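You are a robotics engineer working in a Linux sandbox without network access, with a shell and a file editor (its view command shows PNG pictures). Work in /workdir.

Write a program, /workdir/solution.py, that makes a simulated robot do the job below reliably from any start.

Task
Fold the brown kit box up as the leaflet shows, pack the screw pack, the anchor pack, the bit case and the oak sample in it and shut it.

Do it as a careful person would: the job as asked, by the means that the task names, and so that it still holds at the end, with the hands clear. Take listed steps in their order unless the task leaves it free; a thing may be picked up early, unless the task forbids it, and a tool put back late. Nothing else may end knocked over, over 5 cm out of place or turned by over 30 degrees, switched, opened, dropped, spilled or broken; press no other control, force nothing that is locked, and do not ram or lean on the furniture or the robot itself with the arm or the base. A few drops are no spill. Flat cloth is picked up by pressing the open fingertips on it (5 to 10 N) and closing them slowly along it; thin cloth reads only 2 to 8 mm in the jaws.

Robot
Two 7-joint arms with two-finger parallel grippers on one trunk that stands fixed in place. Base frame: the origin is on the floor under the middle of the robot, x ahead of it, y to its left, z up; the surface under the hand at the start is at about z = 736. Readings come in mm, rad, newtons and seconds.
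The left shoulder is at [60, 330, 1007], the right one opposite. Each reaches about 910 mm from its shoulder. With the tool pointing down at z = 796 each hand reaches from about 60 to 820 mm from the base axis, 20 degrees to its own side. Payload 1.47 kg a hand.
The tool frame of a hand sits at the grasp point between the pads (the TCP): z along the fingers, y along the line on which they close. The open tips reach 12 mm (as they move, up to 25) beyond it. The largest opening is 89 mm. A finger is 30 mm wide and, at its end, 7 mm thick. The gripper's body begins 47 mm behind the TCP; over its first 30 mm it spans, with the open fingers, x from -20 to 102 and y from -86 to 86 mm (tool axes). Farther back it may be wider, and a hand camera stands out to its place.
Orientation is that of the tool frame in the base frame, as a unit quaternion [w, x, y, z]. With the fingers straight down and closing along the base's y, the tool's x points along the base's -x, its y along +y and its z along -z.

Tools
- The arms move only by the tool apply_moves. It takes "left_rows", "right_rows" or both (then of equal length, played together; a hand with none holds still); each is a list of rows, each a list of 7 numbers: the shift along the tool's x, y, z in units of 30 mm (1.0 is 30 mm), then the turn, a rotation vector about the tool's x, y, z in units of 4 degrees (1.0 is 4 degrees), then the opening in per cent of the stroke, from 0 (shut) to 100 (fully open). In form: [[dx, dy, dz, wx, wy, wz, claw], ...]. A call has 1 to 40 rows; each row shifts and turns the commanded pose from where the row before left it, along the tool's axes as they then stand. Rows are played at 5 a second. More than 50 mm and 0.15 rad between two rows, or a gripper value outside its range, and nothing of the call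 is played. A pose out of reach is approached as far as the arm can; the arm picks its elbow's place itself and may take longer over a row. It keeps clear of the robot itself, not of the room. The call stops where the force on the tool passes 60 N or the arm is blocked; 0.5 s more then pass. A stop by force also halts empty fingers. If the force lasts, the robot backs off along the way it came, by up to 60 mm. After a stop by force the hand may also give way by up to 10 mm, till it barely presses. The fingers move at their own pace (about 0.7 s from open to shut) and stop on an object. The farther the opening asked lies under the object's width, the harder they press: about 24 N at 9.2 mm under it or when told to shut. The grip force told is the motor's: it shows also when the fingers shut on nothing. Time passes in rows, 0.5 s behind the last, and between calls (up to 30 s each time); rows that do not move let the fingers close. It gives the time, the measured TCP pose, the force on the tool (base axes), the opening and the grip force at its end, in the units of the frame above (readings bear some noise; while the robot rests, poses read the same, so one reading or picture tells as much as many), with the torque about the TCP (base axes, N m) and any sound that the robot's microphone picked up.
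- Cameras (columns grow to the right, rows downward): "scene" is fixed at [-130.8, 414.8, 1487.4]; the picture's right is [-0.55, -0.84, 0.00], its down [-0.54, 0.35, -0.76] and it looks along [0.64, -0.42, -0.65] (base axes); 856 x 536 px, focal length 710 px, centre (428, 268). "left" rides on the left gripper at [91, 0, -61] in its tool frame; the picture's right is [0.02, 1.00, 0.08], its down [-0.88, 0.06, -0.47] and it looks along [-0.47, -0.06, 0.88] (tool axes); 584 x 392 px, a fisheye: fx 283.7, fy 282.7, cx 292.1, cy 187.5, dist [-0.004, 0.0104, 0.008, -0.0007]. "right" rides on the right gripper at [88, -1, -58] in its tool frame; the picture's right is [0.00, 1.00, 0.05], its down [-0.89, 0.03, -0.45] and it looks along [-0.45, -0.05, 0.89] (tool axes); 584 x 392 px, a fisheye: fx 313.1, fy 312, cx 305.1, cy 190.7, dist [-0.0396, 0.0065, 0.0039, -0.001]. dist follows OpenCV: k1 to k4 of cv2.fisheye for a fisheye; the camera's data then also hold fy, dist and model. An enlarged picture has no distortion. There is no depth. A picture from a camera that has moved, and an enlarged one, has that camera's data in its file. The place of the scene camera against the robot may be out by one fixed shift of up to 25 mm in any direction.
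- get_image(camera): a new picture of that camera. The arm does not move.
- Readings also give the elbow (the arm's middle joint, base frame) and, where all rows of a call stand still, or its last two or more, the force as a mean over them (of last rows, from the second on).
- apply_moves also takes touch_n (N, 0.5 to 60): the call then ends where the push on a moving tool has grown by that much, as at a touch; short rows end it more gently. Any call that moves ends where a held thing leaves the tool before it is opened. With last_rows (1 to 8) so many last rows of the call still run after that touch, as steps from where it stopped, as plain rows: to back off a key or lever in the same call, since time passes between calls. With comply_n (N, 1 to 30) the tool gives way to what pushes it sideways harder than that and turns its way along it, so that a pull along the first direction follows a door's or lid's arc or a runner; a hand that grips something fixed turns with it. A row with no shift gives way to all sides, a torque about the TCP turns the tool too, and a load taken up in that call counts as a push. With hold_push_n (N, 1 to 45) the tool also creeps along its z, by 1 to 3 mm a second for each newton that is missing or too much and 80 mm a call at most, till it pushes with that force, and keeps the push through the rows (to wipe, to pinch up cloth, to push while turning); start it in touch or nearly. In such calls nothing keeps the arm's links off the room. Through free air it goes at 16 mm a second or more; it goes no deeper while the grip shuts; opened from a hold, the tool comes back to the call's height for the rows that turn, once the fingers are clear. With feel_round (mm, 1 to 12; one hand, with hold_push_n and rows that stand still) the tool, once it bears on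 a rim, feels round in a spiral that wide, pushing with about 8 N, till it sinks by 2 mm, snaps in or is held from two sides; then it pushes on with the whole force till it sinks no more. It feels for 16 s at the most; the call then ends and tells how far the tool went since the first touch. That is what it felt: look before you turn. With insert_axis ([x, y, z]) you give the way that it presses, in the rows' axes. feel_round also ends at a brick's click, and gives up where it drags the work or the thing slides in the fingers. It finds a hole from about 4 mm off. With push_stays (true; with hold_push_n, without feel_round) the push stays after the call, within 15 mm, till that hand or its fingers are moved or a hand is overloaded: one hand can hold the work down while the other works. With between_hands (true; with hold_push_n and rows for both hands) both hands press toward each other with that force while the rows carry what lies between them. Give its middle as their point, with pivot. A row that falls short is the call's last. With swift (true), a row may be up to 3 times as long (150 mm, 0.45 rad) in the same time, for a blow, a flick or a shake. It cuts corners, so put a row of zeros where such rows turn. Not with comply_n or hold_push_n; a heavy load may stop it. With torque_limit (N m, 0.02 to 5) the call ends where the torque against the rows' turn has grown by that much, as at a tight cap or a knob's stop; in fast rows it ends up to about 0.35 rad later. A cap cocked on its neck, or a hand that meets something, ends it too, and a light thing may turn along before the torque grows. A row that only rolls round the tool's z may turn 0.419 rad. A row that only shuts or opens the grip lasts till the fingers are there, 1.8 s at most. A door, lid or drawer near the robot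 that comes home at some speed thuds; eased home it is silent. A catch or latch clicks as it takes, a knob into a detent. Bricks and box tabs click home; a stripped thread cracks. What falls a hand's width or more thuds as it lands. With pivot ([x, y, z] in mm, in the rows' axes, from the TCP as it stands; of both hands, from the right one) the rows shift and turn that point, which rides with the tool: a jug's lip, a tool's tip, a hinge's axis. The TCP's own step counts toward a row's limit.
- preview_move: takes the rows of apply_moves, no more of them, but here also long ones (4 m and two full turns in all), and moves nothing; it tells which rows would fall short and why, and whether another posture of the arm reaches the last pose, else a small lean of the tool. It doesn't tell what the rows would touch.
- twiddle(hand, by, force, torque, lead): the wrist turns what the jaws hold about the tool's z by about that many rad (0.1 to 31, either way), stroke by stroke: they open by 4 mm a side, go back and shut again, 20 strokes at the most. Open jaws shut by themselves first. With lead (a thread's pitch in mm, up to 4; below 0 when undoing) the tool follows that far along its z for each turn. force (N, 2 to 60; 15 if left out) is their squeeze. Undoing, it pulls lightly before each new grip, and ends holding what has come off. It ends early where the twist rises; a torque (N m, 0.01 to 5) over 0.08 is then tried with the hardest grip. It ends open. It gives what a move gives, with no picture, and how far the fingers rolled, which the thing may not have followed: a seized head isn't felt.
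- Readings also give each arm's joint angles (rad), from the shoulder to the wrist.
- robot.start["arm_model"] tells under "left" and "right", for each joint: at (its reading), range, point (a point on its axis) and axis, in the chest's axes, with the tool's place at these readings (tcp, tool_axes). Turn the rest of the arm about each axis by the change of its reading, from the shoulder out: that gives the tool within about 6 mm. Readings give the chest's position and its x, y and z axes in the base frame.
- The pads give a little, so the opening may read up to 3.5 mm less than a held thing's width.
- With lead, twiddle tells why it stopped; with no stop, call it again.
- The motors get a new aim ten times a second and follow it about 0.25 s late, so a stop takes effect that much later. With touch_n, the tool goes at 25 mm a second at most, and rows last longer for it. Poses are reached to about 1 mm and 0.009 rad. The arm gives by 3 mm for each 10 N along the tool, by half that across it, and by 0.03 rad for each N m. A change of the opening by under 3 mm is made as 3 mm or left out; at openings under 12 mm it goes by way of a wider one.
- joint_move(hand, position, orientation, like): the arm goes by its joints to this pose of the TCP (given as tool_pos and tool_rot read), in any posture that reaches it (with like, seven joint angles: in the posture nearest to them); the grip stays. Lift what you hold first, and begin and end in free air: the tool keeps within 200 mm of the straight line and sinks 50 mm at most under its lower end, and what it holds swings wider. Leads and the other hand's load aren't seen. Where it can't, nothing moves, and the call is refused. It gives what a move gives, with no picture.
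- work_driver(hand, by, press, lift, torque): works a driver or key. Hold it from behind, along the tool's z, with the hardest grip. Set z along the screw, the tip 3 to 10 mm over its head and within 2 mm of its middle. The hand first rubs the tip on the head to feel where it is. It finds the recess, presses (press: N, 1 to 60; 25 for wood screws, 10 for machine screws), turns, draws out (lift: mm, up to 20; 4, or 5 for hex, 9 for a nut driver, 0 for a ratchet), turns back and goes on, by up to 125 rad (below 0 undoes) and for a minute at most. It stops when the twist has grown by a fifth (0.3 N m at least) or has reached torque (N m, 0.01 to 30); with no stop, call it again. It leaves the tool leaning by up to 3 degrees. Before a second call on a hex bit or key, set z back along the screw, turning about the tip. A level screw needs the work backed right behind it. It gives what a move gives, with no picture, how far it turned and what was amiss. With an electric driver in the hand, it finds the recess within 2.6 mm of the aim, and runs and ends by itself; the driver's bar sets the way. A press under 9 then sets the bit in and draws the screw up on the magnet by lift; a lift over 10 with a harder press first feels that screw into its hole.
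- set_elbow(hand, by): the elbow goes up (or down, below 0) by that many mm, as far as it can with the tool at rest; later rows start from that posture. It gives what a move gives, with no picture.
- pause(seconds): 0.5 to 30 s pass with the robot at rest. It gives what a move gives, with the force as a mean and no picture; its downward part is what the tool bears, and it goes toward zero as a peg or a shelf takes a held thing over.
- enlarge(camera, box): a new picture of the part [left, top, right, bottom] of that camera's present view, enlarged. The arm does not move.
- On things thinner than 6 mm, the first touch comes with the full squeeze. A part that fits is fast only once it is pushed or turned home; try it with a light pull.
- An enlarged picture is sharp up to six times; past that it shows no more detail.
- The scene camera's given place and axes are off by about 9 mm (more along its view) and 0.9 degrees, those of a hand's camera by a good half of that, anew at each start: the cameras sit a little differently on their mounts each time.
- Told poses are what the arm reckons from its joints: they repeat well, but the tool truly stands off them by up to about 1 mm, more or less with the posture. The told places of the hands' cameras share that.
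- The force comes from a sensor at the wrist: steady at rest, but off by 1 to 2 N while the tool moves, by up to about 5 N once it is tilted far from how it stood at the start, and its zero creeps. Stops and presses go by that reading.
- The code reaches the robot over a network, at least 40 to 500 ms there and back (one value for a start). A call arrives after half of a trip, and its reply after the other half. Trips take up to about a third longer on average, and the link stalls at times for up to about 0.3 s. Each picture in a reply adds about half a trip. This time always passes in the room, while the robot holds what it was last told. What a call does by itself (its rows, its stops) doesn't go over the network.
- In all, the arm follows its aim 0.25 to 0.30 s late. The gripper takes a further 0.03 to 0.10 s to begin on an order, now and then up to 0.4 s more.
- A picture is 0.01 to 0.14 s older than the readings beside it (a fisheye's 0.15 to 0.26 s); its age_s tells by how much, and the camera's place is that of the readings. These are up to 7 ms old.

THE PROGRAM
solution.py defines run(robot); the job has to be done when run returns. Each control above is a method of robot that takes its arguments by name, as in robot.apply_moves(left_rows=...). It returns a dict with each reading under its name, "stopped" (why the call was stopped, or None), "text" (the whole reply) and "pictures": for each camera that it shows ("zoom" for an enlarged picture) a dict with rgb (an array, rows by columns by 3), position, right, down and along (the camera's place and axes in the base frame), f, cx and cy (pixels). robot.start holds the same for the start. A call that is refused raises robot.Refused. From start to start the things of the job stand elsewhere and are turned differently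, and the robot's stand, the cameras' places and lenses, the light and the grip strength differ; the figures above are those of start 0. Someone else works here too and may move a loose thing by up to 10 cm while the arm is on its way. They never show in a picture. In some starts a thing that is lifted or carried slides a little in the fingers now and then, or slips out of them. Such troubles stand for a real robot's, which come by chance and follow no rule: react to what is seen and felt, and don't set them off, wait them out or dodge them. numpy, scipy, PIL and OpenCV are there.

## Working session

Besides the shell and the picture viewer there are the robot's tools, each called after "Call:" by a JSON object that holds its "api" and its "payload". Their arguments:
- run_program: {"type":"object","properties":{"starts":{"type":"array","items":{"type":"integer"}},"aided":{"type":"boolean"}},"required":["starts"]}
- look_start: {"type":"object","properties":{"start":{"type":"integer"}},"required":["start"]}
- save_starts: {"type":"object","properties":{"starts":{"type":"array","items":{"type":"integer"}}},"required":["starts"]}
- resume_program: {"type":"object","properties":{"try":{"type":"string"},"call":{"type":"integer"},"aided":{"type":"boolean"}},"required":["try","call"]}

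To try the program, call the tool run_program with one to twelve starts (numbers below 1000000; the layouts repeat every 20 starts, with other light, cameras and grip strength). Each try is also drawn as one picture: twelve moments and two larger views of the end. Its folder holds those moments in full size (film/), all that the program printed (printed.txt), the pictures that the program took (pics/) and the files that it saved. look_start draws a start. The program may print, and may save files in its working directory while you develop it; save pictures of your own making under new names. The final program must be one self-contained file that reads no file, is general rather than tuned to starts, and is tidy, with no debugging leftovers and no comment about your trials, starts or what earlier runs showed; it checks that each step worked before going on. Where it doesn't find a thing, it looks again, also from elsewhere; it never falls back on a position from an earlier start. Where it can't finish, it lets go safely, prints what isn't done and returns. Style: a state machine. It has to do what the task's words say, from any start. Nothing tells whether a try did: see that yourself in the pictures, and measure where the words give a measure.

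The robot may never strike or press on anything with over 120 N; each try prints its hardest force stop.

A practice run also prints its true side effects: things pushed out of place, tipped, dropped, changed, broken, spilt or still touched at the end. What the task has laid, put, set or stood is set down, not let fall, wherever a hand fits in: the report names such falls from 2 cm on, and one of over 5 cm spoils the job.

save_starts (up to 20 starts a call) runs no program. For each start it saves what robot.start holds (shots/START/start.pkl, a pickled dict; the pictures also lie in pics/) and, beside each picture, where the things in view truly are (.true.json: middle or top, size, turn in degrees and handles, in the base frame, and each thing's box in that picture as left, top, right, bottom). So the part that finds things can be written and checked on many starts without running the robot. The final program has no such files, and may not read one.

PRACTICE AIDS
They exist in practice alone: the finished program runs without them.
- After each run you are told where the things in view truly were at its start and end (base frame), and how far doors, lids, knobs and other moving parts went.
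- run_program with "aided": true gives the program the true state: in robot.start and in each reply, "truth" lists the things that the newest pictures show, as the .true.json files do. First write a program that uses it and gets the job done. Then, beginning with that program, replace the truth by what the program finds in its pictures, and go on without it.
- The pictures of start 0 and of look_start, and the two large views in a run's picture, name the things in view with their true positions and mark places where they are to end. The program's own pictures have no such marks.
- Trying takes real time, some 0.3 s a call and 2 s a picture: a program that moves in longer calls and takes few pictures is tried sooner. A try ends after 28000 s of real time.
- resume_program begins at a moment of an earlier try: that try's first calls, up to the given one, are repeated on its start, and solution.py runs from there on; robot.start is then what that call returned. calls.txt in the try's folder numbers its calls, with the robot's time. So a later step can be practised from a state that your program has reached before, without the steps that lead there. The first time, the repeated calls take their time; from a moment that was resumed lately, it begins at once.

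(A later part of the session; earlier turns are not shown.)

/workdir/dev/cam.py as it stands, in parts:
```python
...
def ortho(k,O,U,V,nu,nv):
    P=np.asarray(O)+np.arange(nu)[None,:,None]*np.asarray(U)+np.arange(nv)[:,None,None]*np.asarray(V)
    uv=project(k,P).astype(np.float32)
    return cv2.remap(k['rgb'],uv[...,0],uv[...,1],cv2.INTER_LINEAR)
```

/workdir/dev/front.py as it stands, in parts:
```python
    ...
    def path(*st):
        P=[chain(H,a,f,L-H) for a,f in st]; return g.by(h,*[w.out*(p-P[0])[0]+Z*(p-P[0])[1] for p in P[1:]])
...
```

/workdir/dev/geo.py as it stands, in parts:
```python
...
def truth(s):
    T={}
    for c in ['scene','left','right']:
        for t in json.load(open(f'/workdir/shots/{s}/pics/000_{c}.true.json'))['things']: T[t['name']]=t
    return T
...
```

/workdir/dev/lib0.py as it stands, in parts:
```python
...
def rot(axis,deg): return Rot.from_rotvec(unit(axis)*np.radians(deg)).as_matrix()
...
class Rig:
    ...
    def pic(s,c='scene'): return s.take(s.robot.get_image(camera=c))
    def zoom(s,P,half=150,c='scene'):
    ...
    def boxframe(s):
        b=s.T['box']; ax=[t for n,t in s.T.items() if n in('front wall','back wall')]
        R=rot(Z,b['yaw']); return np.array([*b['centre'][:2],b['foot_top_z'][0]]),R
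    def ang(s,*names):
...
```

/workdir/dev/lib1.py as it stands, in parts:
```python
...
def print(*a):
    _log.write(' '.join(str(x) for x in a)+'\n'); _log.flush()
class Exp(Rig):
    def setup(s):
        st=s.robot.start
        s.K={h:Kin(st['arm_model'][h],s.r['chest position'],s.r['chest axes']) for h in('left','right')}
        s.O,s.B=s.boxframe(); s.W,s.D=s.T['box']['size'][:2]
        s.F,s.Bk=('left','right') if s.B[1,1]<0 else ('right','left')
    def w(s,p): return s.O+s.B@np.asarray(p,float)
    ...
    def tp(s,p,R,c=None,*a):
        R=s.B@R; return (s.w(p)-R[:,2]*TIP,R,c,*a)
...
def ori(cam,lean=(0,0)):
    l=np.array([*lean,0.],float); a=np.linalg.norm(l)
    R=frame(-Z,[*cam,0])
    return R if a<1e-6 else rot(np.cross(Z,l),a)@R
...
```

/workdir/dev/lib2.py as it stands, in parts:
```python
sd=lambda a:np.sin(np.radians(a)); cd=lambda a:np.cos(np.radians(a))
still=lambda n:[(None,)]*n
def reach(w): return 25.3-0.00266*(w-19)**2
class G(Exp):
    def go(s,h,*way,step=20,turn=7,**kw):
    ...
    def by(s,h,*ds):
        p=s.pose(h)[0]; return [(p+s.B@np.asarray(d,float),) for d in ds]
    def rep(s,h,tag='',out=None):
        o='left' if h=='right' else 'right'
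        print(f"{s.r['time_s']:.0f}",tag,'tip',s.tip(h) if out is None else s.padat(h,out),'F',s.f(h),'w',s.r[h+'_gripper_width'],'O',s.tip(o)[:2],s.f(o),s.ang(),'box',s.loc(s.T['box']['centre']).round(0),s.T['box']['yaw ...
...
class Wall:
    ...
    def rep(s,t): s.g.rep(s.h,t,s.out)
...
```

```bash
cd /workdir && cat dev/cam.py dev/geo.py dev/mont.py dev/mk; ls pics | head -30; ls runs/00*/pics | head -60
```

```text
import cv2
def project(k,P):
    d=np.asarray(P,float)-k['position']; x,y,z=d@k['right'],d@k['down'],d@k['along']
    if k.get('model')=='fisheye':
        r=np.hypot(x,y)+1e-9; th=np.arctan2(r,z); t2=th*th; c=k['dist']
        m=th*(1+t2*(c[0]+t2*(c[1]+t2*(c[2]+t2*c[3]))))/r
        return np.stack([k['cx']+k['f']*x*m,k['cy']+k['fy']*y*m],-1)
    z=np.maximum(z,1e-3)
    return np.stack([k['cx']+k['f']*x/z,k['cy']+k.get('fy',k['f'])*y/z],-1)
def ortho(k,O,U,V,nu,nv):
    P=np.asarray(O)+np.arange(nu)[None,:,None]*np.asarray(U)+np.arange(nv)[:,None,None]*np.asarray(V)
    uv=project(k,P).astype(np.float32)
    return cv2.remap(k['rgb'],uv[...,0],uv[...,1],cv2.INTER_LINEAR)
import json,pickle,numpy as np
def truth(s):
    T={}
    for c in ['scene','left','right']:
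        for t in json.load(open(f'/workdir/shots/{s}/pics/000_{c}.true.json'))['things']: T[t['name']]=t
    return T
if __name__=='__main__':
  names=set()
  for s in range(20): names|=set(truth(s))
  print(names)
  for s in range(20):
    T=truth(s); b=T['brown kit box']; a=np.radians(b['yaw']); R=np.array([[np.cos(a),np.sin(a)],[-np.sin(a),np.cos(a)]])
    f=lambda p:np.round(R@(np.array(p[:2])-b['centre'][:2])).astype(int).tolist()
    if s in (0,3,4,5,6,12,13,16):
        print(s,b['size'],'; '.join(f"{n[14:]} c{f(t['centre'])} p{f(t['pivot'])}" for n,t in sorted(T.items()) if 'pivot' in t))
  print(truth(16)['leaflet'])
import sys
from PIL import Image, ImageDraw
out,cols,w,*fs=sys.argv[1:]; cols=int(cols); w=int(w)
ims=[Image.open(f).convert('RGB') for f in fs]
h=max(int(i.height*w/i.width) for i in ims)
M=Image.new('RGB',(cols*w,h*((len(ims)+cols-1)//cols)))
for k,i in enumerate(ims):
    j=i.resize((w,int(i.height*w/i.width)),Image.LANCZOS); ImageDraw.Draw(j).text((3,3),fs[k].split('/')[-1][:-4],fill=(255,0,0)); M.paste(j,((k%cols)*w,(k//cols)*h))
M.save(out)
#!/bin/bash
cd /workdir; cat "$@" > solution.py; python3 -m py_compile solution.py
runs/002_start5/pics:
000_left.json
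000_left.png
000_right.json
000_right.png
000_scene.json
000_scene.png
001_zoom.json
001_zoom.png
002_zoom.json
002_zoom.png
003_zoom.json
003_zoom.png
004_zoom.json
004_zoom.png

runs/003_start16/pics:
000_left.json
000_left.png
000_right.json
000_right.png
000_scene.json
000_scene.png
004_zoom.json
004_zoom.png
007_zoom.json
007_zoom.png
009_zoom.json
009_zoom.png

runs/005_start1/pics:
000_left.json
000_left.png
000_right.json
000_right.png
000_scene.json
000_scene.png
014_left.json
014_left.png
015_zoom.json
015_zoom.png
027_zoom.json
027_zoom.png
046_zoom.json
046_zoom.png
047_left.json
047_left.png
048_right.json
048_right.png

runs/006_start1/pics:
016_scene.json
016_scene.png
017_zoom.json
017_zoom.png
066_zoom.json
066_zoom.png
071_left.json
071_left.png
086_left.json
```

```bash
cd /workdir && python3 dev/mont.py dev/v.png 2 900 runs/002_start5/pics/00[1-4]_zoom.png
```

```text
(no output)
```

View /workdir/dev/v.png

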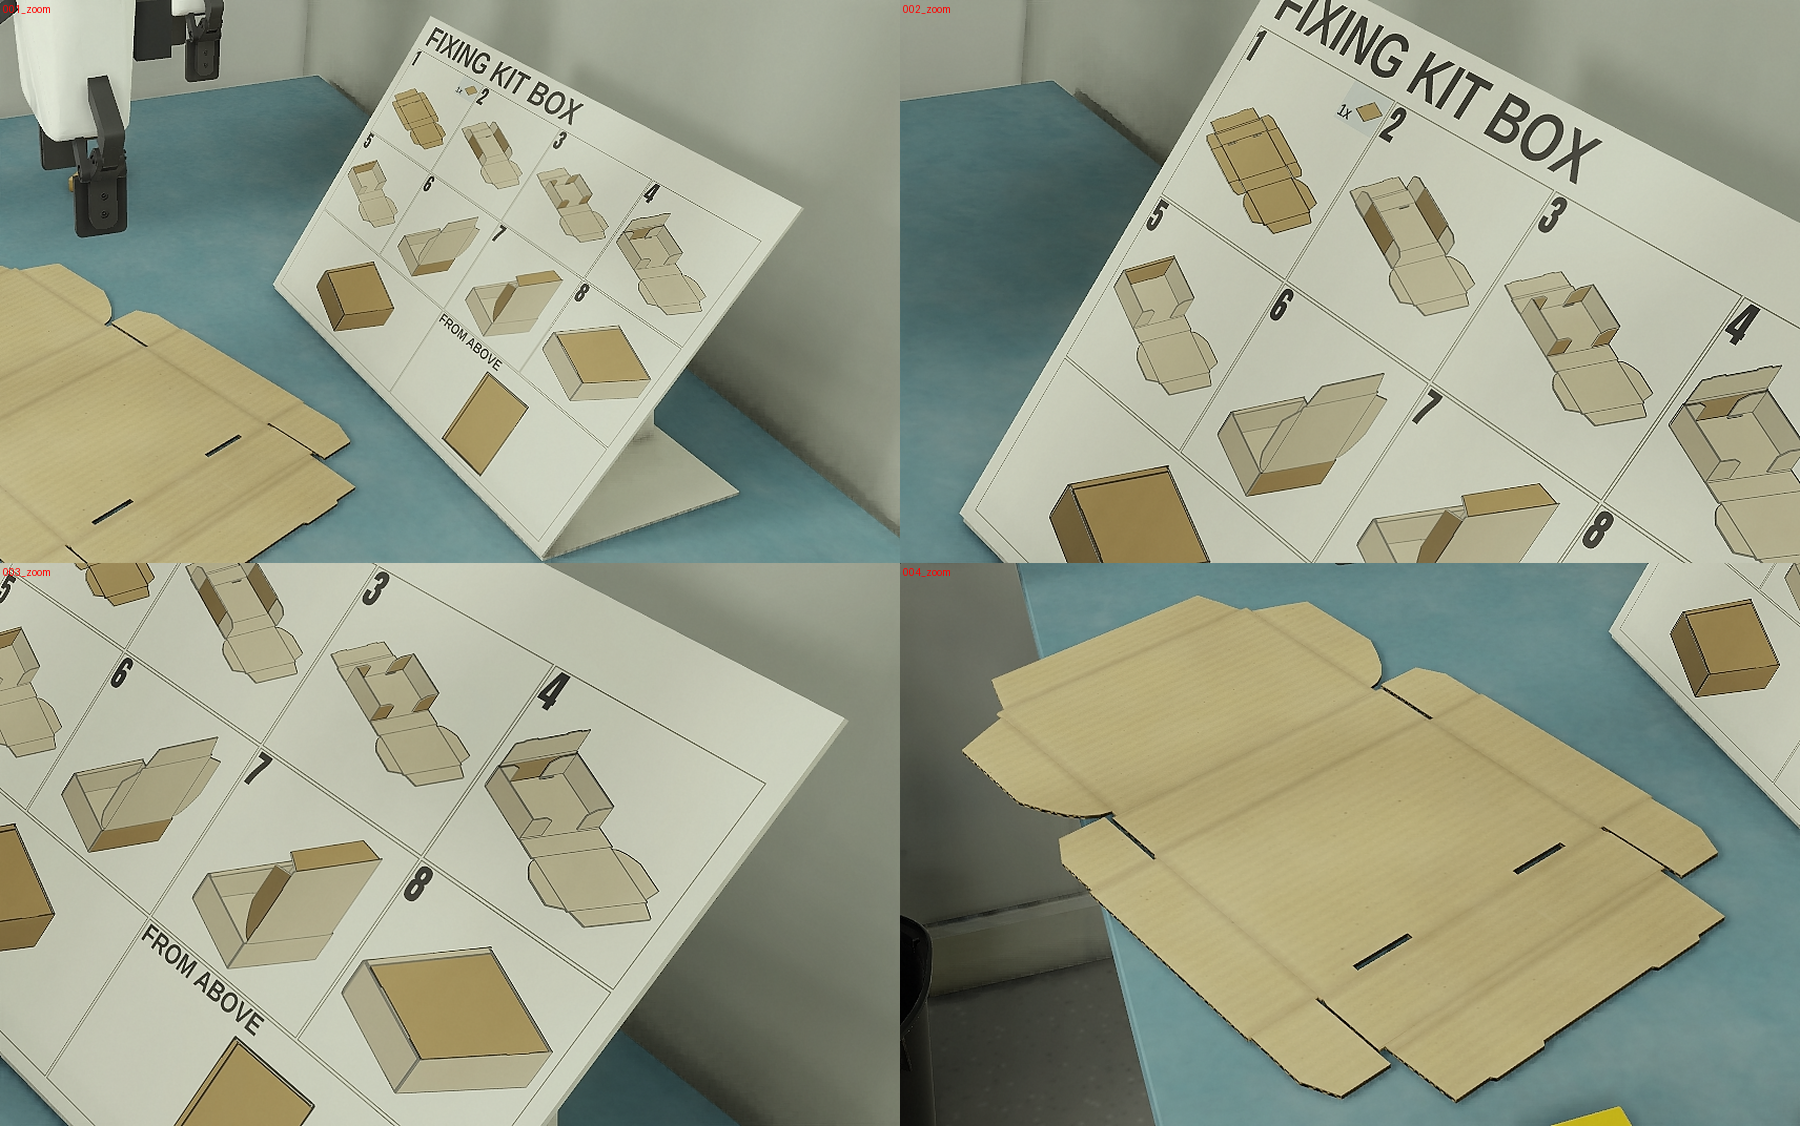

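```bash
cd /workdir && cat > dev/orth.py <<'E'
import sys,json,numpy as np
exec(open('/workdir/dev/cam.py').read())
from PIL import Image
sys.path.insert(0,'/workdir/dev')
from geo import truth
def load(f):
    k=json.load(open(f[:-4]+'.json')); k={a:(np.array(b) if isinstance(b,list) else b) for a,b in k.items()}; k['rgb']=np.array(Image.open(f).convert('RGB')); return k
if __name__=='__main__':
    f,s=sys.argv[1],int(sys.argv[2]); k=load(f); print({a:b for a,b in k.items() if a!='rgb'})
    T=truth(s); b=T['brown kit box']; a=np.radians(b['yaw']); X=np.array([np.cos(a),np.sin(a),0]); Y=np.array([-X[1],X[0],0]); O=np.array([*b['centre'][:2],b['foot_top_z'][1]])
    q=3; im=ortho(k,O-190*X-220*Y,Y/q,X/q,600*q,380*q).copy()
    for y in range(-220,380,20): cv2.line(im,((y+220)*q,0),((y+220)*q,380*q),(255,255,255) if y%100==0 else (120,120,120),1); cv2.putText(im,str(y),((y+220)*q,12),0,.4,(255,0,0))
    for x in range(-180,190,20): cv2.line(im,(0,(x+190)*q),(600*q,(x+190)*q),(255,255,255) if x%100==0 else (120,120,120),1); cv2.putText(im,str(x),(0,(x+190)*q),0,.4,(255,0,0))
    Image.fromarray(im).save('/workdir/dev/v.png')
    print(b)
    for n,t in sorted(T.items()):
        if 'pivot' in t: print(n,[[round((np.array(p)-O)@v,1) for v in (X,Y)] for p in (t['centre'],t['pivot'],*t.get('handles',[]))])
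E
python3 dev/orth.py runs/002_start5/pics/004_zoom.png 5 | sed 's/np.float64//g'
```

```text
{'position': array([ 277.5, -824.7, 1364.8]), 'right': array([ 0.965 , -0.2624,  0.    ]), 'down': array([-0.145 , -0.5331, -0.8336]), 'along': array([ 0.2187,  0.8043, -0.5524]), 'f': 1542.0, 'cx': 471.9, 'cy': 116.9, 'age_s': 0.038}
{'name': 'brown kit box', 'centre': [469.0, -77.0, 743.0], 'size': [218.0, 162.0, 3.0], 'yaw': 25.0, 'tilt': 0, 'foot_top_z': [741.0, 744.0], 'box': [298, -17, 482, 193]}
brown kit box front wall [[(-0.7), (-105.6)], [(-0.5), (-81.4)]]
brown kit box inner wall [[(-0.6), (-159.7)], [(-0.7), (-136.5)], [(-1.0), (-175.0)]]
brown kit box left back ear [[(-133.1), (105.1)], [(-133.7), (77.8)], [(-123.8), (125.0)]]
brown kit box left front ear [[(-133.5), (-108.8)], [(-134.3), (-77.5)], [(-123.9), (-133.1)]]
brown kit box left side [[(-133.3), (0.4)], [(-109.2), (0.1)]]
brown kit box lid [[(0.7), (204.9)], [(0.5), (128.9)]]
brown kit box right back ear [[(133.6), (104.3)], [(133.9), (76.6)], [(128.6), (124.3)]]
brown kit box right lid wing [[(123.2), (207.4)], [(105.4), (204.6)], [(136.7), (219.8)]]
brown kit box right side [[(133.3), (-0.4)], [(109.2), (-0.1)]]
brown kit box wall top [[(-0.4), (-133.3)], [(-0.5), (-128.9)]]
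```

View /workdir/dev/v.png

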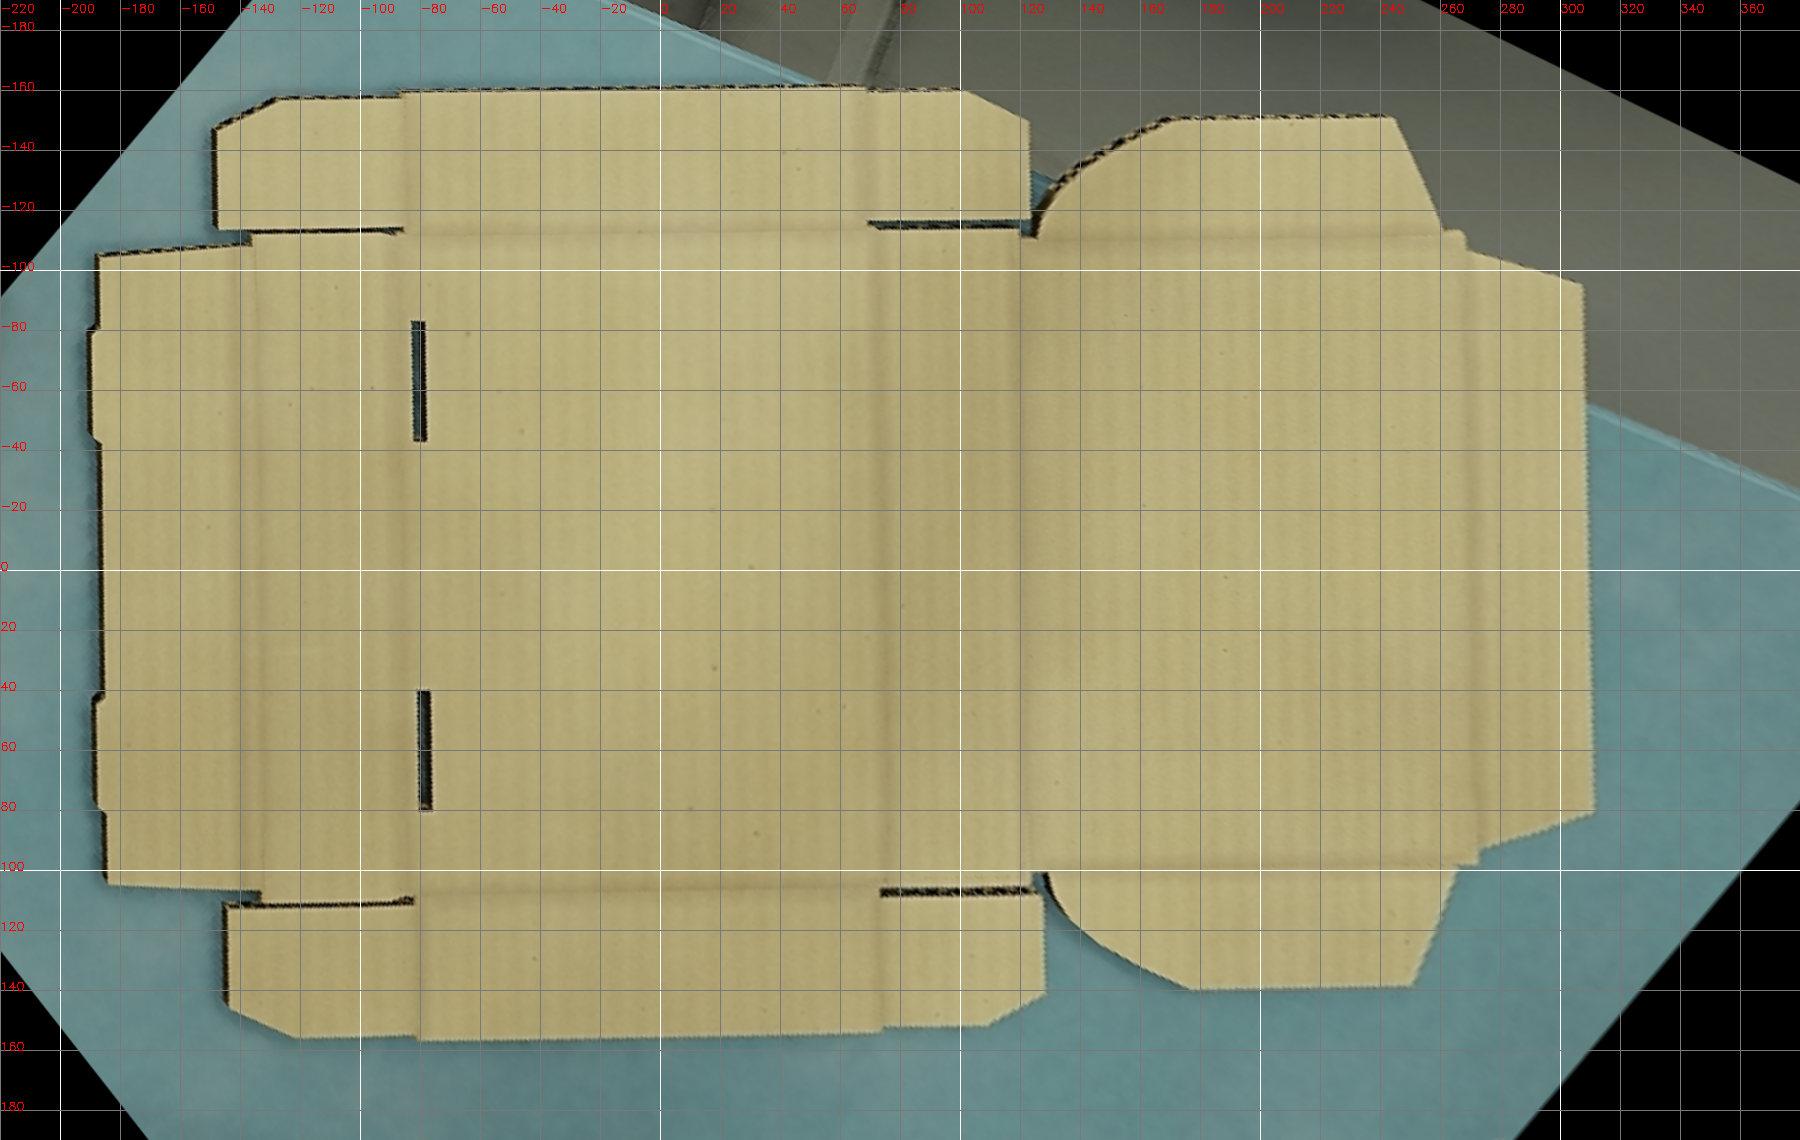

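```bash
cd /workdir
cat > dev/back.py <<'E'
X=np.array([1.,0,0]); Y=np.array([0,1.,0])
def tpc(g,p,R,c):
    R=g.B@R; return (g.w(p)-R[:,2]*reach(c*.888),R,c)
def grip_front(g,H):
    h=g.F; R=ori((-1,0)); y=-g.D/2+3.3
    g.go(h,tpc(g,[0,y,H+40],R,45),tpc(g,[0,y,14],R,45),step=25); g.go(h,tpc(g,[0,y,14],R,18)); g.go(h,(None,None,0)); g.rep(h,'grip front')
def tilt(g,a):
    e=np.array([0,-g.D/2-1.5,0]); Q=rot(X,a)
    g.go(g.F,g.tp(e+Q@[0,4.8,15],Q@ori((-1,0))),turn=4); g.rep(g.F,f'tilt {a}')
def backwall(g,H):
    h=g.Bk; D=g.D; L=H+D-10+40
    def at(r,a,l=56): return g.tp([0,D/2+r*cd(a)+4*sd(a),1.5+r*sd(a)-4*cd(a)],ori((-1,0),(0,l)),0)
    g.go(h,*g.by(h,[0,10,30],[0,60,120]),step=30)
    g.go(h,g.tp([0,D/2+L+30,120],ori((-1,0),(0,56)),0),g.tp([0,D/2+L+30,45],ori((-1,0),(0,56)),0),step=40,turn=8)
    tilt(g,20); g.pic(h); g.zoom(g.w([0,100,50]),250)
    g.go(h,at(L-50,15)); g.rep(h,'under')
    tilt(g,0)
    g.go(h,*[at(r,a) for r,a in ((L-50,25),(L-52,35),(L-55,45),(L-60,55))]); g.rep(h,'raised'); g.pic(h); g.zoom(g.w([0,100,50]),250)
    g.go(h,*[at(r,a) for r,a in ((L-100,60),(80,66),(42,72),(42,82))]); g.rep(h,'slid')
    g.go(h,at(42,92),*still(10)); g.rep(h,'up'); g.pic(h); g.zoom(g.w([0,100,50]),250)
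    g.go(h,*[at(r,a) for r,a in ((42,75),(80,68),(L-100,62),(L-40,58),(L-35,35),(L+40,35))]); g.rep(h,'free'); g.pic(h); g.zoom(g.w([0,100,50]),250)
E
cat > dev/e7.py <<'E'
def run(robot):
    g=G(robot); g.pic(); g.setup(); F,B=g.F,g.Bk; W,D=g.W,g.D
    H=49.5
    grip_front(g,H); backwall(g,H)
E
dev/x dev/front.py dev/back.py dev/e7.py
```

```text
(no output)
```

Call:
{"api": "resume_program", "payload": {"try": "037_start148", "call": 121, "aided": true}}

```text
start 148: the program ran to its end; ended at 237 s after 22 calls; force stops 0; side effects: kit box front is still touched; kit box inner is still touched; picture: runs/038_start148/film.png
truly, at the start (base frame, mm): brown kit box middle [464.0, 28.0, 741.0], turned 180.0 degrees; screw pack middle [437.0, 307.0, 749.0], turned 26.0 degrees; brown kit box inside top [464.0, 26.0, 743.0], turned 180.0 degrees; anchor pack middle [544.0, -363.0, 750.0], turned -73.0 degrees; bit case middle [624.0, -342.0, 749.0], turned 81.0 degrees; oak sample middle [663.0, 338.0, 749.0], turned -96.0 degrees; brown kit box left lid wing middle [585.0, -173.0, 741.0], turned to 0.0 degrees (shut 90.0, open 0.0); leaflet middle [829.0, -150.0, 873.0], turned -97.0 degrees; brown kit box left back ear middle [595.0, -73.0, 741.0], turned to 0.0 degrees (shut 90.0, open 0.0); brown kit box lid flap middle [463.0, -261.0, 741.0], turned to 0.0 degrees (shut 90.0, open 0.0); brown kit box lid middle [463.0, -170.0, 741.0], turned to 0.0 degrees (shut 90.0, open 0.0); brown kit box inner wall middle [464.0, 184.0, 741.0], turned to -0.0 degrees (shut 90.0, open 0.0); brown kit box wall top middle [464.0, 157.0, 741.0], turned to -0.0 degrees (shut 90.0, open 0.0); brown kit box front wall middle [464.0, 129.0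, 741.0], turned to -0.0 degrees (shut 90.0, open 0.0); brown kit box right front ear middle [332.0, 132.0, 741.0], turned to -0.0 degrees (shut 90.0, open 0.0); brown kit box back wall middle [463.0, -74.0, 741.0], turned to -0.0 degrees (shut 90.0, open 0.0)
truly, at the end (base frame, mm): brown kit box middle [481.0, 28.0, 743.0], turned -179.0 degrees; screw pack middle [437.0, 307.0, 749.0], turned 26.0 degrees; brown kit box inside top [481.0, 26.0, 745.0], turned -179.0 degrees; anchor pack middle [544.0, -363.0, 750.0], turned -73.0 degrees; bit case middle [624.0, -342.0, 749.0], turned 81.0 degrees; oak sample middle [663.0, 338.0, 749.0], turned -96.0 degrees; brown kit box wall top middle [480.0, 102.0, 791.0], turned to 93.4 degrees (shut 90.0, open 0.0); brown kit box front wall middle [480.0, 105.0, 767.0], turned to 89.5 degrees (shut 90.0, open 0.0); brown kit box inner wall middle [480.0, 98.0, 767.0], turned to 87.2 degrees (shut 90.0, open 0.0); brown kit box left front ear middle [557.0, 103.0, 767.0], turned to 89.6 degrees (shut 90.0, open 0.0); brown kit box lid flap middle [485.0, -193.0, 899.0], turned to 1.2 degrees (shut 90.0, open 0.0); brown kit box left side middle [588.0, 30.0, 768.0], turned to 89.7 degrees (shut 90.0, open 0.0); brown kit box right side middle [374.0, 26.0, 768.0], turned to 89.6 degrees (shut 90.0, open 0.0); brown kit box left back ear middle [562.0, -44.0, 768.0], turned to 89.4 degrees (shut 90.0, open 0.0); brown kit box right back ear middle [402.0, -47.0, 769.0], turned to 90.0 degrees (shut 90.0, open 0.0); brown kit box back wall middle [483.0, -67.0, 760.0], turned to 40.6 degrees (shut 90.0, open 0.0)
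truly, parts that move: brown kit box left lid wing turns from 90 (shut) to 0 (open) degrees: 0 at the start, 0 to 0 on the way, 0 at the end; brown kit box left back ear turns from 90 (shut) to 0 (open) degrees: 0 at the start, 0 to 90.4 on the way, 89.4 at the end; brown kit box lid flap turns from 90 (shut) to 0 (open) degrees: 0 at the start, 0 to 2.8 on the way, 1.2 at the end; brown kit box lid turns from 90 (shut) to 0 (open) degrees: 0 at the start, -0.7 to 21.3 on the way, 7.9 at the end; brown kit box inner wall turns from 90 (shut) to 0 (open) degrees: -0 at the start, -0 to 101.4 on the way, 87.2 at the end; brown kit box wall top turns from 90 (shut) to 0 (open) degrees: -0 at the start, -0 to 93.8 on the way, 93.4 at the end; brown kit box front wall turns from 90 (shut) to 0 (open) degrees: -0 at the start, -0 to 90.6 on the way, 89.5 at the end; brown kit box right front ear turns from 90 (shut) to 0 (open) degrees: -0 at the start, -0 to -0 on the way, -0 at the end
```

```bash
cd /workdir && dev/show 4 480
```

```text
/workdir/runs/038_start148
213 grip front tip [ -0.1 -73.7 14.7] F [ 1.5 -1.9 0.1] w 9.6 fw=90 iw=87 lbe=89 lfe=90 ls=90 rbe=90 rs=90 wt=94 box [0. 0. 1.] -179.0 0
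220 tilt 20 tip [ 0.3 -78.8 15.3] F [-0.3 0.1 -0.1] w 9.6 bw=-2 fw=90 iw=87 lbe=89 lfe=90 ls=90 lid=-1 rbe=86 rs=90 wt=94 box [ 1. -5. 27.] -179.0 19
222 under tip [ -2.1 260.5 46.9] F [1.4 9.9 3.2] w 0.0 fw=90 iw=87 lfe=90 ls=90 lid=-1 rs=90 wt=94 box [ -0. -11. 26.] -179.0 19
224 tilt 0 tip [ 1.2 -69.5 15.1] F [-0.2 -3.8 0. ] w 9.6 fw=90 iw=87 lfe=90 ls=90 lid=20 lf=3 rs=90 wt=94 box [1. 4. 2.] -179.0 0
226 raised tip [ 0.8 176.4 138.9] F [ 1.3 0.9 -0.6] w 0.0 fw=90 iw=87 lfe=90 ls=90 lid=21 lf=2 rs=90 wt=94 box [1. 7. 6.] -179.0 3
229 slid tip [-0.8 87. 43.3] F [1.9 3.6 1.8] w 0.0 bw=87 fw=90 iw=87 lbe=89 lfe=90 ls=90 lid=8 rbe=89 rs=90 wt=93 box [1. 4. 2.] -179.0 0
232 up tip [-1.4 81.7 43. ] F [1.7 6.9 1.9] w 0.0 bw=90 fw=90 iw=87 lbe=90 lfe=90 ls=90 lid=8 rbe=90 rs=90 wt=93 box [0. 2. 2.] -179.0 0
237 free tip [ 0.9 298.9 155.3] F [ 1.7 -0. 0.4] w 0.0 bw=41 fw=90 iw=87 lbe=89 lfe=90 ls=90 lf=1 rbe=90 rs=90 wt=93 box [1. 6. 3.] -179.0 1
143 237.1 s enlarge
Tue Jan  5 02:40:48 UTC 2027
```

View /workdir/dev/v.png

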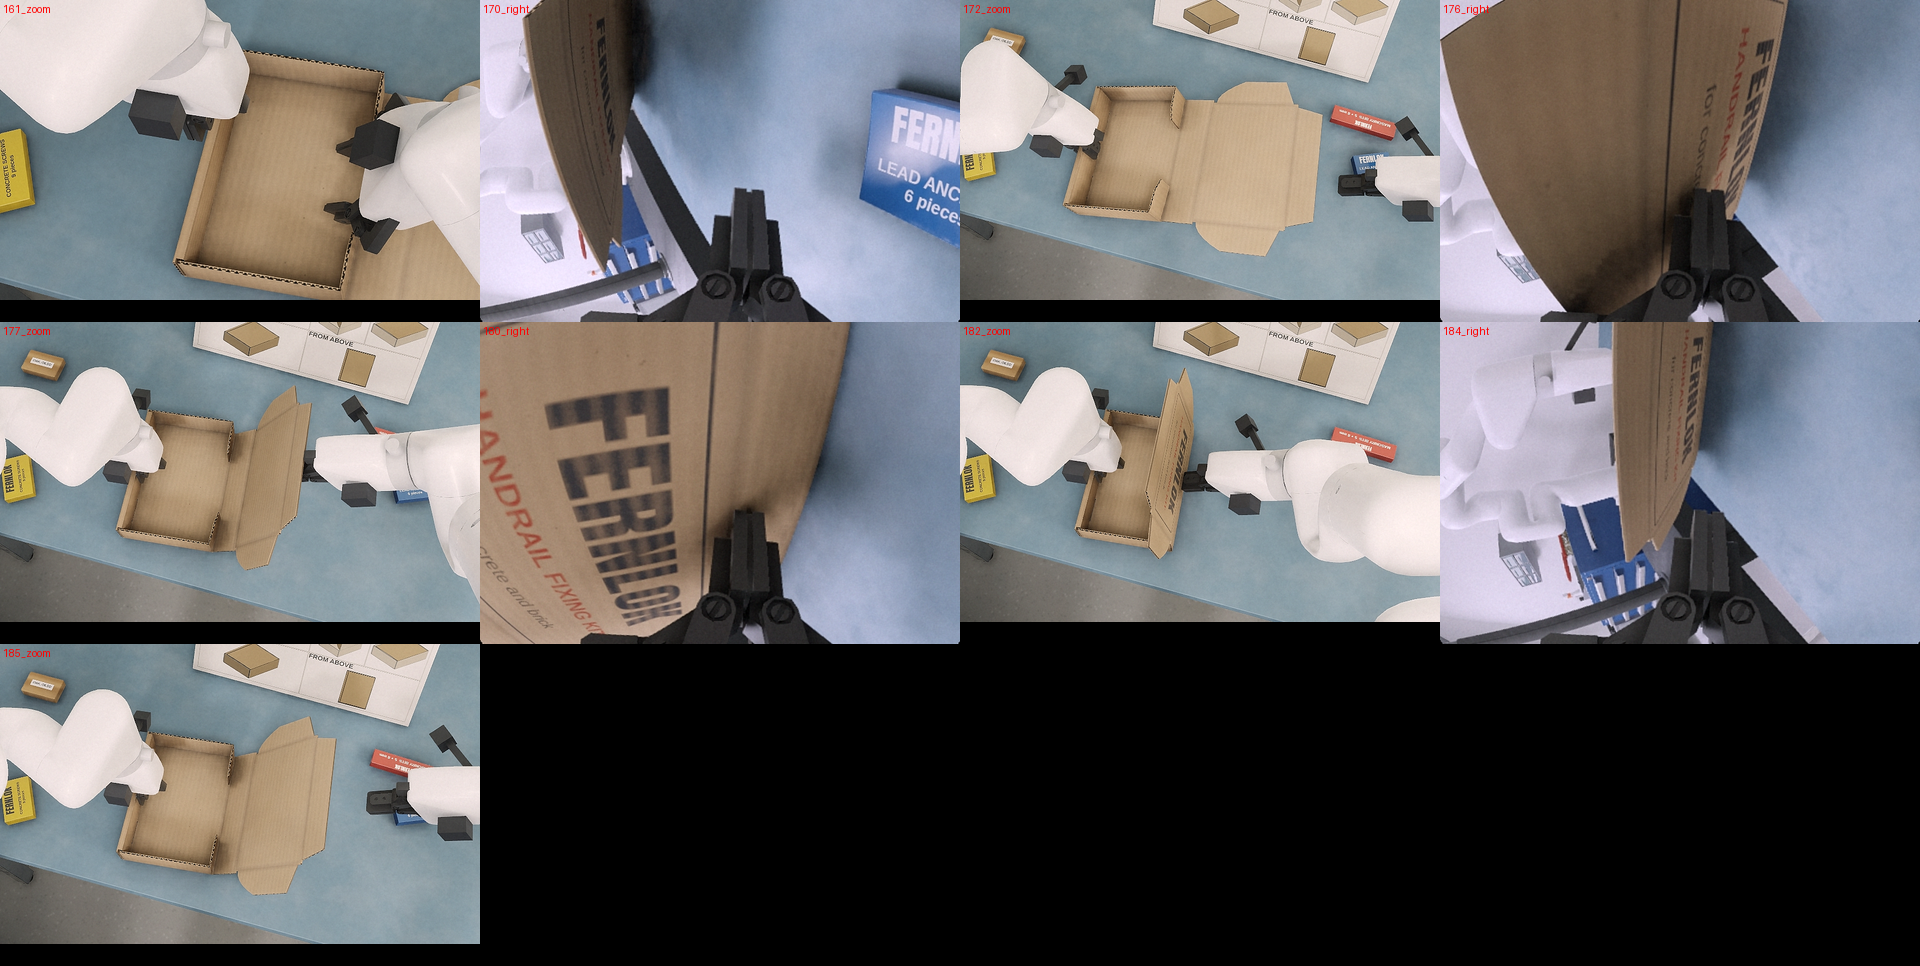

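```bash
cd /workdir
cat >> dev/back.py <<'E'
class Lid:
    def __init__(s,g,H,b,l):
        s.g=g; s.o=np.array([0,g.D/2+H*cd(b),1.5+H*sd(b)]); s.a=b+l; s.S=np.array([0,cd(s.a),sd(s.a)]); s.N=np.array([0,-sd(s.a),cd(s.a)]); s.L=g.D-10
    def jaw(s,d,c): return tpc(s.g,s.o+s.S*d,ori((-1,0),(0,90-s.a)),c)
FING=np.array([[x,y*(4.5+z*.06),-z] for x in(-15,15) for y in(-1,1) for z in np.arange(0,44,.5)])
def touching(g,o,u,n,R,r,length):
    # closed fingers behind the plate through o along u, advancing along n; nearest tip corner r from the hinge
    P=FING@R.T; a=P@u; b=P@n; tip=FING[:,2]==0
    k=np.flatnonzero(tip)[np.argmax(b[tip])]; da=r-a[k]
    return g.tp(o+u*da-n*(b[a+da<length].max()+1.5),R,0)
def wing(g,lid,s):
    h=g.F; o=lid.o+lid.S*88+X*s*(g.W/2-4.5)
    def at(t,r,out,own,off=0):
        u=s*X*cd(t)+lid.N*sd(t); n=-s*X*sd(t)+lid.N*cd(t)
        return touching(g,o-n*off,u,n,ori((0,-1),(s*out,-own)),r,40 if r<40 else 999)
    up=lambda w,z:(w[0]+Z*z,*w[1:]); sx=lambda w,x:(w[0]+g.B@X*s*x,*w[1:])
    a=at(0,26,22,0,8)
    g.go(h,up(sx(a,30),130),sx(a,30),step=40); g.go(h,a); g.rep(h,'wing under'); g.zoom(g.w([0,100,80]),200)
    g.go(h,at(0,26,22,0),at(20,26,22,0),at(40,26,22,0),at(60,28,20,5),step=12); g.rep(h,'w60')
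    g.go(h,at(80,30,12,12),at(100,30,6,18),at(120,30,0,24),step=12); g.rep(h,'w120')
    g.go(h,at(140,30,0,28),at(158,30,0,30),at(175,30,0,30),*still(8),step=12); g.rep(h,'w175'); g.zoom(g.w([0,100,80]),200)
    g.go(h,at(150,30,0,30),at(120,30,0,24),at(90,30,0,18),at(70,60,0,18)); g.rep(h,'wfree')
    g.go(h,g.tp([s*60,-20,200],ori((0,-1)),0),step=40)
E
cat > dev/e7.py <<'E'
def run(robot):
    g=G(robot); g.pic(); g.setup(); F,B=g.F,g.Bk; W,D=g.W,g.D; g.O[2]=740
    H=49.5
    lid=Lid(g,H,42,6); h=B
    g.go(h,lid.jaw(lid.L+70,100),lid.jaw(lid.L+10,100),lid.jaw(lid.L+10,20),lid.jaw(lid.L-25,20),step=25); g.rep(h,'straddle'); g.pic(h)
    g.go(h,(None,None,0)); g.rep(h,'pinch')
    lid=Lid(g,H,47,10); g.go(h,lid.jaw(lid.L-25,0)); g.rep(h,'up'); g.pic(h); g.pic()
    g.go(F,(None,None,55)); g.rep(F,'F open'); g.go(F,*g.by(F,[0,0,100])); g.go(F,g.tp([0,-40,200],ori((0,-1)),0),step=40,turn=8); g.rep(F,'F up')
    for s in (1,-1): wing(g,lid,s)
    g.zoom(g.w([0,100,80]),200)
E
dev/x dev/front.py dev/back.py dev/e7.py
```

```text
(no output)
```

Call:
{"api": "resume_program", "payload": {"try": "038_start148", "call": 143, "aided": true}}

```text
start 148: the program ran to its end; ended at 281 s after 30 calls; force stops 0; side effects: kit box lid is still touched; kit box flap is still touched; picture: runs/039_start148/film.png
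truly, at the start (base frame, mm): brown kit box middle [464.0, 28.0, 741.0], turned 180.0 degrees; screw pack middle [437.0, 307.0, 749.0], turned 26.0 degrees; brown kit box inside top [464.0, 26.0, 743.0], turned 180.0 degrees; anchor pack middle [544.0, -363.0, 750.0], turned -73.0 degrees; bit case middle [624.0, -342.0, 749.0], turned 81.0 degrees; oak sample middle [663.0, 338.0, 749.0], turned -96.0 degrees; brown kit box left lid wing middle [585.0, -173.0, 741.0], turned to 0.0 degrees (shut 90.0, open 0.0); leaflet middle [829.0, -150.0, 873.0], turned -97.0 degrees; brown kit box left back ear middle [595.0, -73.0, 741.0], turned to 0.0 degrees (shut 90.0, open 0.0); brown kit box lid flap middle [463.0, -261.0, 741.0], turned to 0.0 degrees (shut 90.0, open 0.0); brown kit box lid middle [463.0, -170.0, 741.0], turned to 0.0 degrees (shut 90.0, open 0.0); brown kit box inner wall middle [464.0, 184.0, 741.0], turned to -0.0 degrees (shut 90.0, open 0.0); brown kit box wall top middle [464.0, 157.0, 741.0], turned to -0.0 degrees (shut 90.0, open 0.0); brown kit box front wall middle [464.0, 129.0, 741.0], turned to -0.0 degrees (shut 90.0, open 0.0); brown kit box right front ear middle [332.0, 132.0, 741.0], turned to -0.0 degrees (shut 90.0, open 0.0); brown kit box back wall middle [463.0, -74.0, 741.0], turned to -0.0 degrees (shut 90.0, open 0.0)
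truly, at the end (base frame, mm): brown kit box middle [480.0, 26.0, 742.0], turned -179.0 degrees; screw pack middle [437.0, 307.0, 749.0], turned 26.0 degrees; brown kit box inside top [480.0, 25.0, 743.0], turned -179.0 degrees; oak sample middle [663.0, 338.0, 749.0], turned -96.0 degrees; brown kit box lid flap middle [484.0, -172.0, 915.0], turned to 0.2 degrees (shut 90.0, open 0.0); brown kit box lid middle [483.0, -122.0, 838.0], turned to 8.3 degrees (shut 90.0, open 0.0); brown kit box right lid wing middle [381.0, -110.0, 851.0], turned to 92.4 degrees (shut 90.0, open 0.0); brown kit box left lid wing middle [605.0, -121.0, 841.0], turned to 0.0 degrees (shut 90.0, open 0.0); brown kit box back wall middle [482.0, -67.0, 760.0], turned to 48.6 degrees (shut 90.0, open 0.0); brown kit box right back ear middle [402.0, -49.0, 766.0], turned to 89.8 degrees (shut 90.0, open 0.0); brown kit box left back ear middle [562.0, -46.0, 766.0], turned to 89.3 degrees (shut 90.0, open 0.0); brown kit box wall top middle [479.0, 100.0, 790.0], turned to 91.8 degrees (shut 90.0, open 0.0); brown kit box left side middle [588.0, 28.0, 766.0], turned to 89.7 degrees (shut 90.0, open 0.0); brown kit box left front ear middle [556.0, 101.0, 766.0], turned to 89.6 degrees (shut 90.0, open 0.0); brown kit box inner wall middle [479.0, 96.0, 766.0], turned to 87.3 degrees (shut 90.0, open 0.0); brown kit box front wall middle [479.0, 103.0, 766.0], turned to 89.4 degrees (shut 90.0, open 0.0)
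truly, parts that move: brown kit box left lid wing turns from 90 (shut) to 0 (open) degrees: 0 at the start, 0 to 0 on the way, 0 at the end; brown kit box left back ear turns from 90 (shut) to 0 (open) degrees: 0 at the start, 0 to 90.4 on the way, 89.3 at the end; brown kit box lid flap turns from 90 (shut) to 0 (open) degrees: 0 at the start, 0 to 2.8 on the way, 0.2 at the end; brown kit box lid turns from 90 (shut) to 0 (open) degrees: 0 at the start, -0.7 to 21.3 on the way, 8.3 at the end; brown kit box inner wall turns from 90 (shut) to 0 (open) degrees: -0 at the start, -0 to 87.3 on the way, 87.3 at the end; brown kit box wall top turns from 90 (shut) to 0 (open) degrees: -0 at the start, -0 to 93.8 on the way, 91.8 at the end; brown kit box front wall turns from 90 (shut) to 0 (open) degrees: -0 at the start, -0 to 90.5 on the way, 89.4 at the end; brown kit box right front ear turns from 90 (shut) to 0 (open) degrees: -0 at the start, -0 to -0 on the way, -0 at the end
```

```bash
cd /workdir && dev/show 4 480
```

```text
/workdir/runs/039_start148
240 straddle tip [ 0.1 192.4 122.7] F [ 1.5 -0.1 0.3] w 18.0 fw=90 iw=87 lfe=90 ls=90 lid=8 lf=1 rs=90 wt=93 box [0. 0. 3.] -179.0 1
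241 pinch tip [ -0.3 192.6 122.9] F [ 1.3 -0.1 0.6] w 3.2 fw=90 iw=87 lfe=90 ls=90 lid=7 lf=1 rs=90 wt=93 box [0. 0. 3.] -179.0 1
242 up tip [ -0.4 174.6 136.9] F [0.8 0.2 1. ] w 3.2 fw=90 iw=87 lfe=90 ls=90 lid=10 lf=1 rs=90 wt=93 box [0. 0. 3.] -179.0 0
244 F open tip [ -0.4 -72.9 15.7] F [-0.4 -0.1 0.1] w 48.4 fw=89 iw=87 lfe=90 ls=90 lid=10 rs=90 wt=92 box [ 1. -0. 2.] -179.0 0
249 F up tip [ -0.7 -40.1 200.5] F [-0.2 -0.4 -0.1] w 0.0 bw=47 fw=89 iw=87 lbe=89 lid=10 rbe=90 wt=92 box [1. 1. 2.] -179.0 0
253 wing under tip [133.1 197.1 87.1] F [-0. -0.1 0.1] w 0.0 bw=47 lbe=89 ls=90 lid=10 rbe=90 rs=90 wt=92 box [1. 1. 2.] -179.0 0
256 w60 tip [125.8 151.5 117.2] F [ 2.5 3.5 -0.2] w 0.0 bw=48 fw=89 iw=87 lbe=89 ls=90 lid=9 rbe=90 rlw=56 rs=90 wt=92 box [-5. 0. 2.] 180.0 0
258 w120 tip [ 94.1 126.8 129.3] F [ 4.2 0.1 -0.2] w 0.0 bw=48 fw=89 iw=87 lbe=89 ls=90 lid=8 rbe=90 rlw=115 rs=90 wt=92 box [-4. 3. 2.] -180.0 0
261 w175 tip [ 74.4 147. 118.2] F [ 1.8 -2.2 0.9] w 0.0 bw=49 fw=89 iw=87 lbe=89 ls=90 lid=8 rbe=90 rlw=168 rs=90 wt=92 box [-1. 4. 2.] -179.0 0
263 wfree tip [141.7 125. 134. ] F [-0.5 0.2 0. ] w 0.0 bw=49 fw=89 iw=87 lbe=89 ls=90 lid=8 rbe=90 rlw=92 rs=90 wt=92 box [1. 2. 2.] -179.0 0
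 REM ['left hand out of reach, approached as far as the arm can: row 5 (row 5: the arm is stretched; short by 14.0 mm and 0.017 rad)']
 REM ['left hand out of reach, approached as far as the arm can: row 1 (row 1: the arm is stretched; short by 18.0 mm and 0.017 rad)']
270 wing under tip [-69.3 105.5 208.4] F [-0.1 -0.1 -0.1] w 0.0 bw=49 iw=87 lbe=89 lfe=90 ls=90 lid=8 rbe=90 rlw=92 rs=90 wt=92 box [1. 2. 2.] -179.0 0
 REM ['left hand out of reach, approached as far as the arm can: row 1 (row 1: the arm is stretched; short by 9.0 mm and 0.017 rad)']
271 w60 tip [-70.2 105.3 206.6] F [-0.2 -0.1 0.1] w 0.0 bw=49 iw=87 lbe=89 lfe=90 ls=90 lid=8 rbe=90 rlw=92 rs=90 wt=92 box [1. 2. 2.] -179.0 0
274 w120 tip [-92.8 129.6 129.5] F [-0.1 -0.3 -0.2] w 0.0 bw=49 fw=89 iw=87 lbe=89 lfe=90 ls=90 lid=8 rbe=90 rlw=92 wt=92 box [1. 2. 2.] -179.0 0
277 w175 tip [-77.6 149.1 117.8] F [-0.2 -0.4 0. ] w 0.0 bw=49 iw=87 lbe=89 lfe=90 ls=90 lid=8 rbe=90 rlw=92 rs=90 wt=92 box [1. 2. 2.] -179.0 0
279 wfree tip [-142.2 123.7 133.7] F [-0. -0.1 -0.3] w 0.0 bw=49 lbe=89 lfe=90 ls=90 lid=8 rbe=90 rlw=92 rs=90 wt=92 box [1. 2. 2.] -179.0 0
173 281.2 s enlarge
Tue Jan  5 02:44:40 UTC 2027
```

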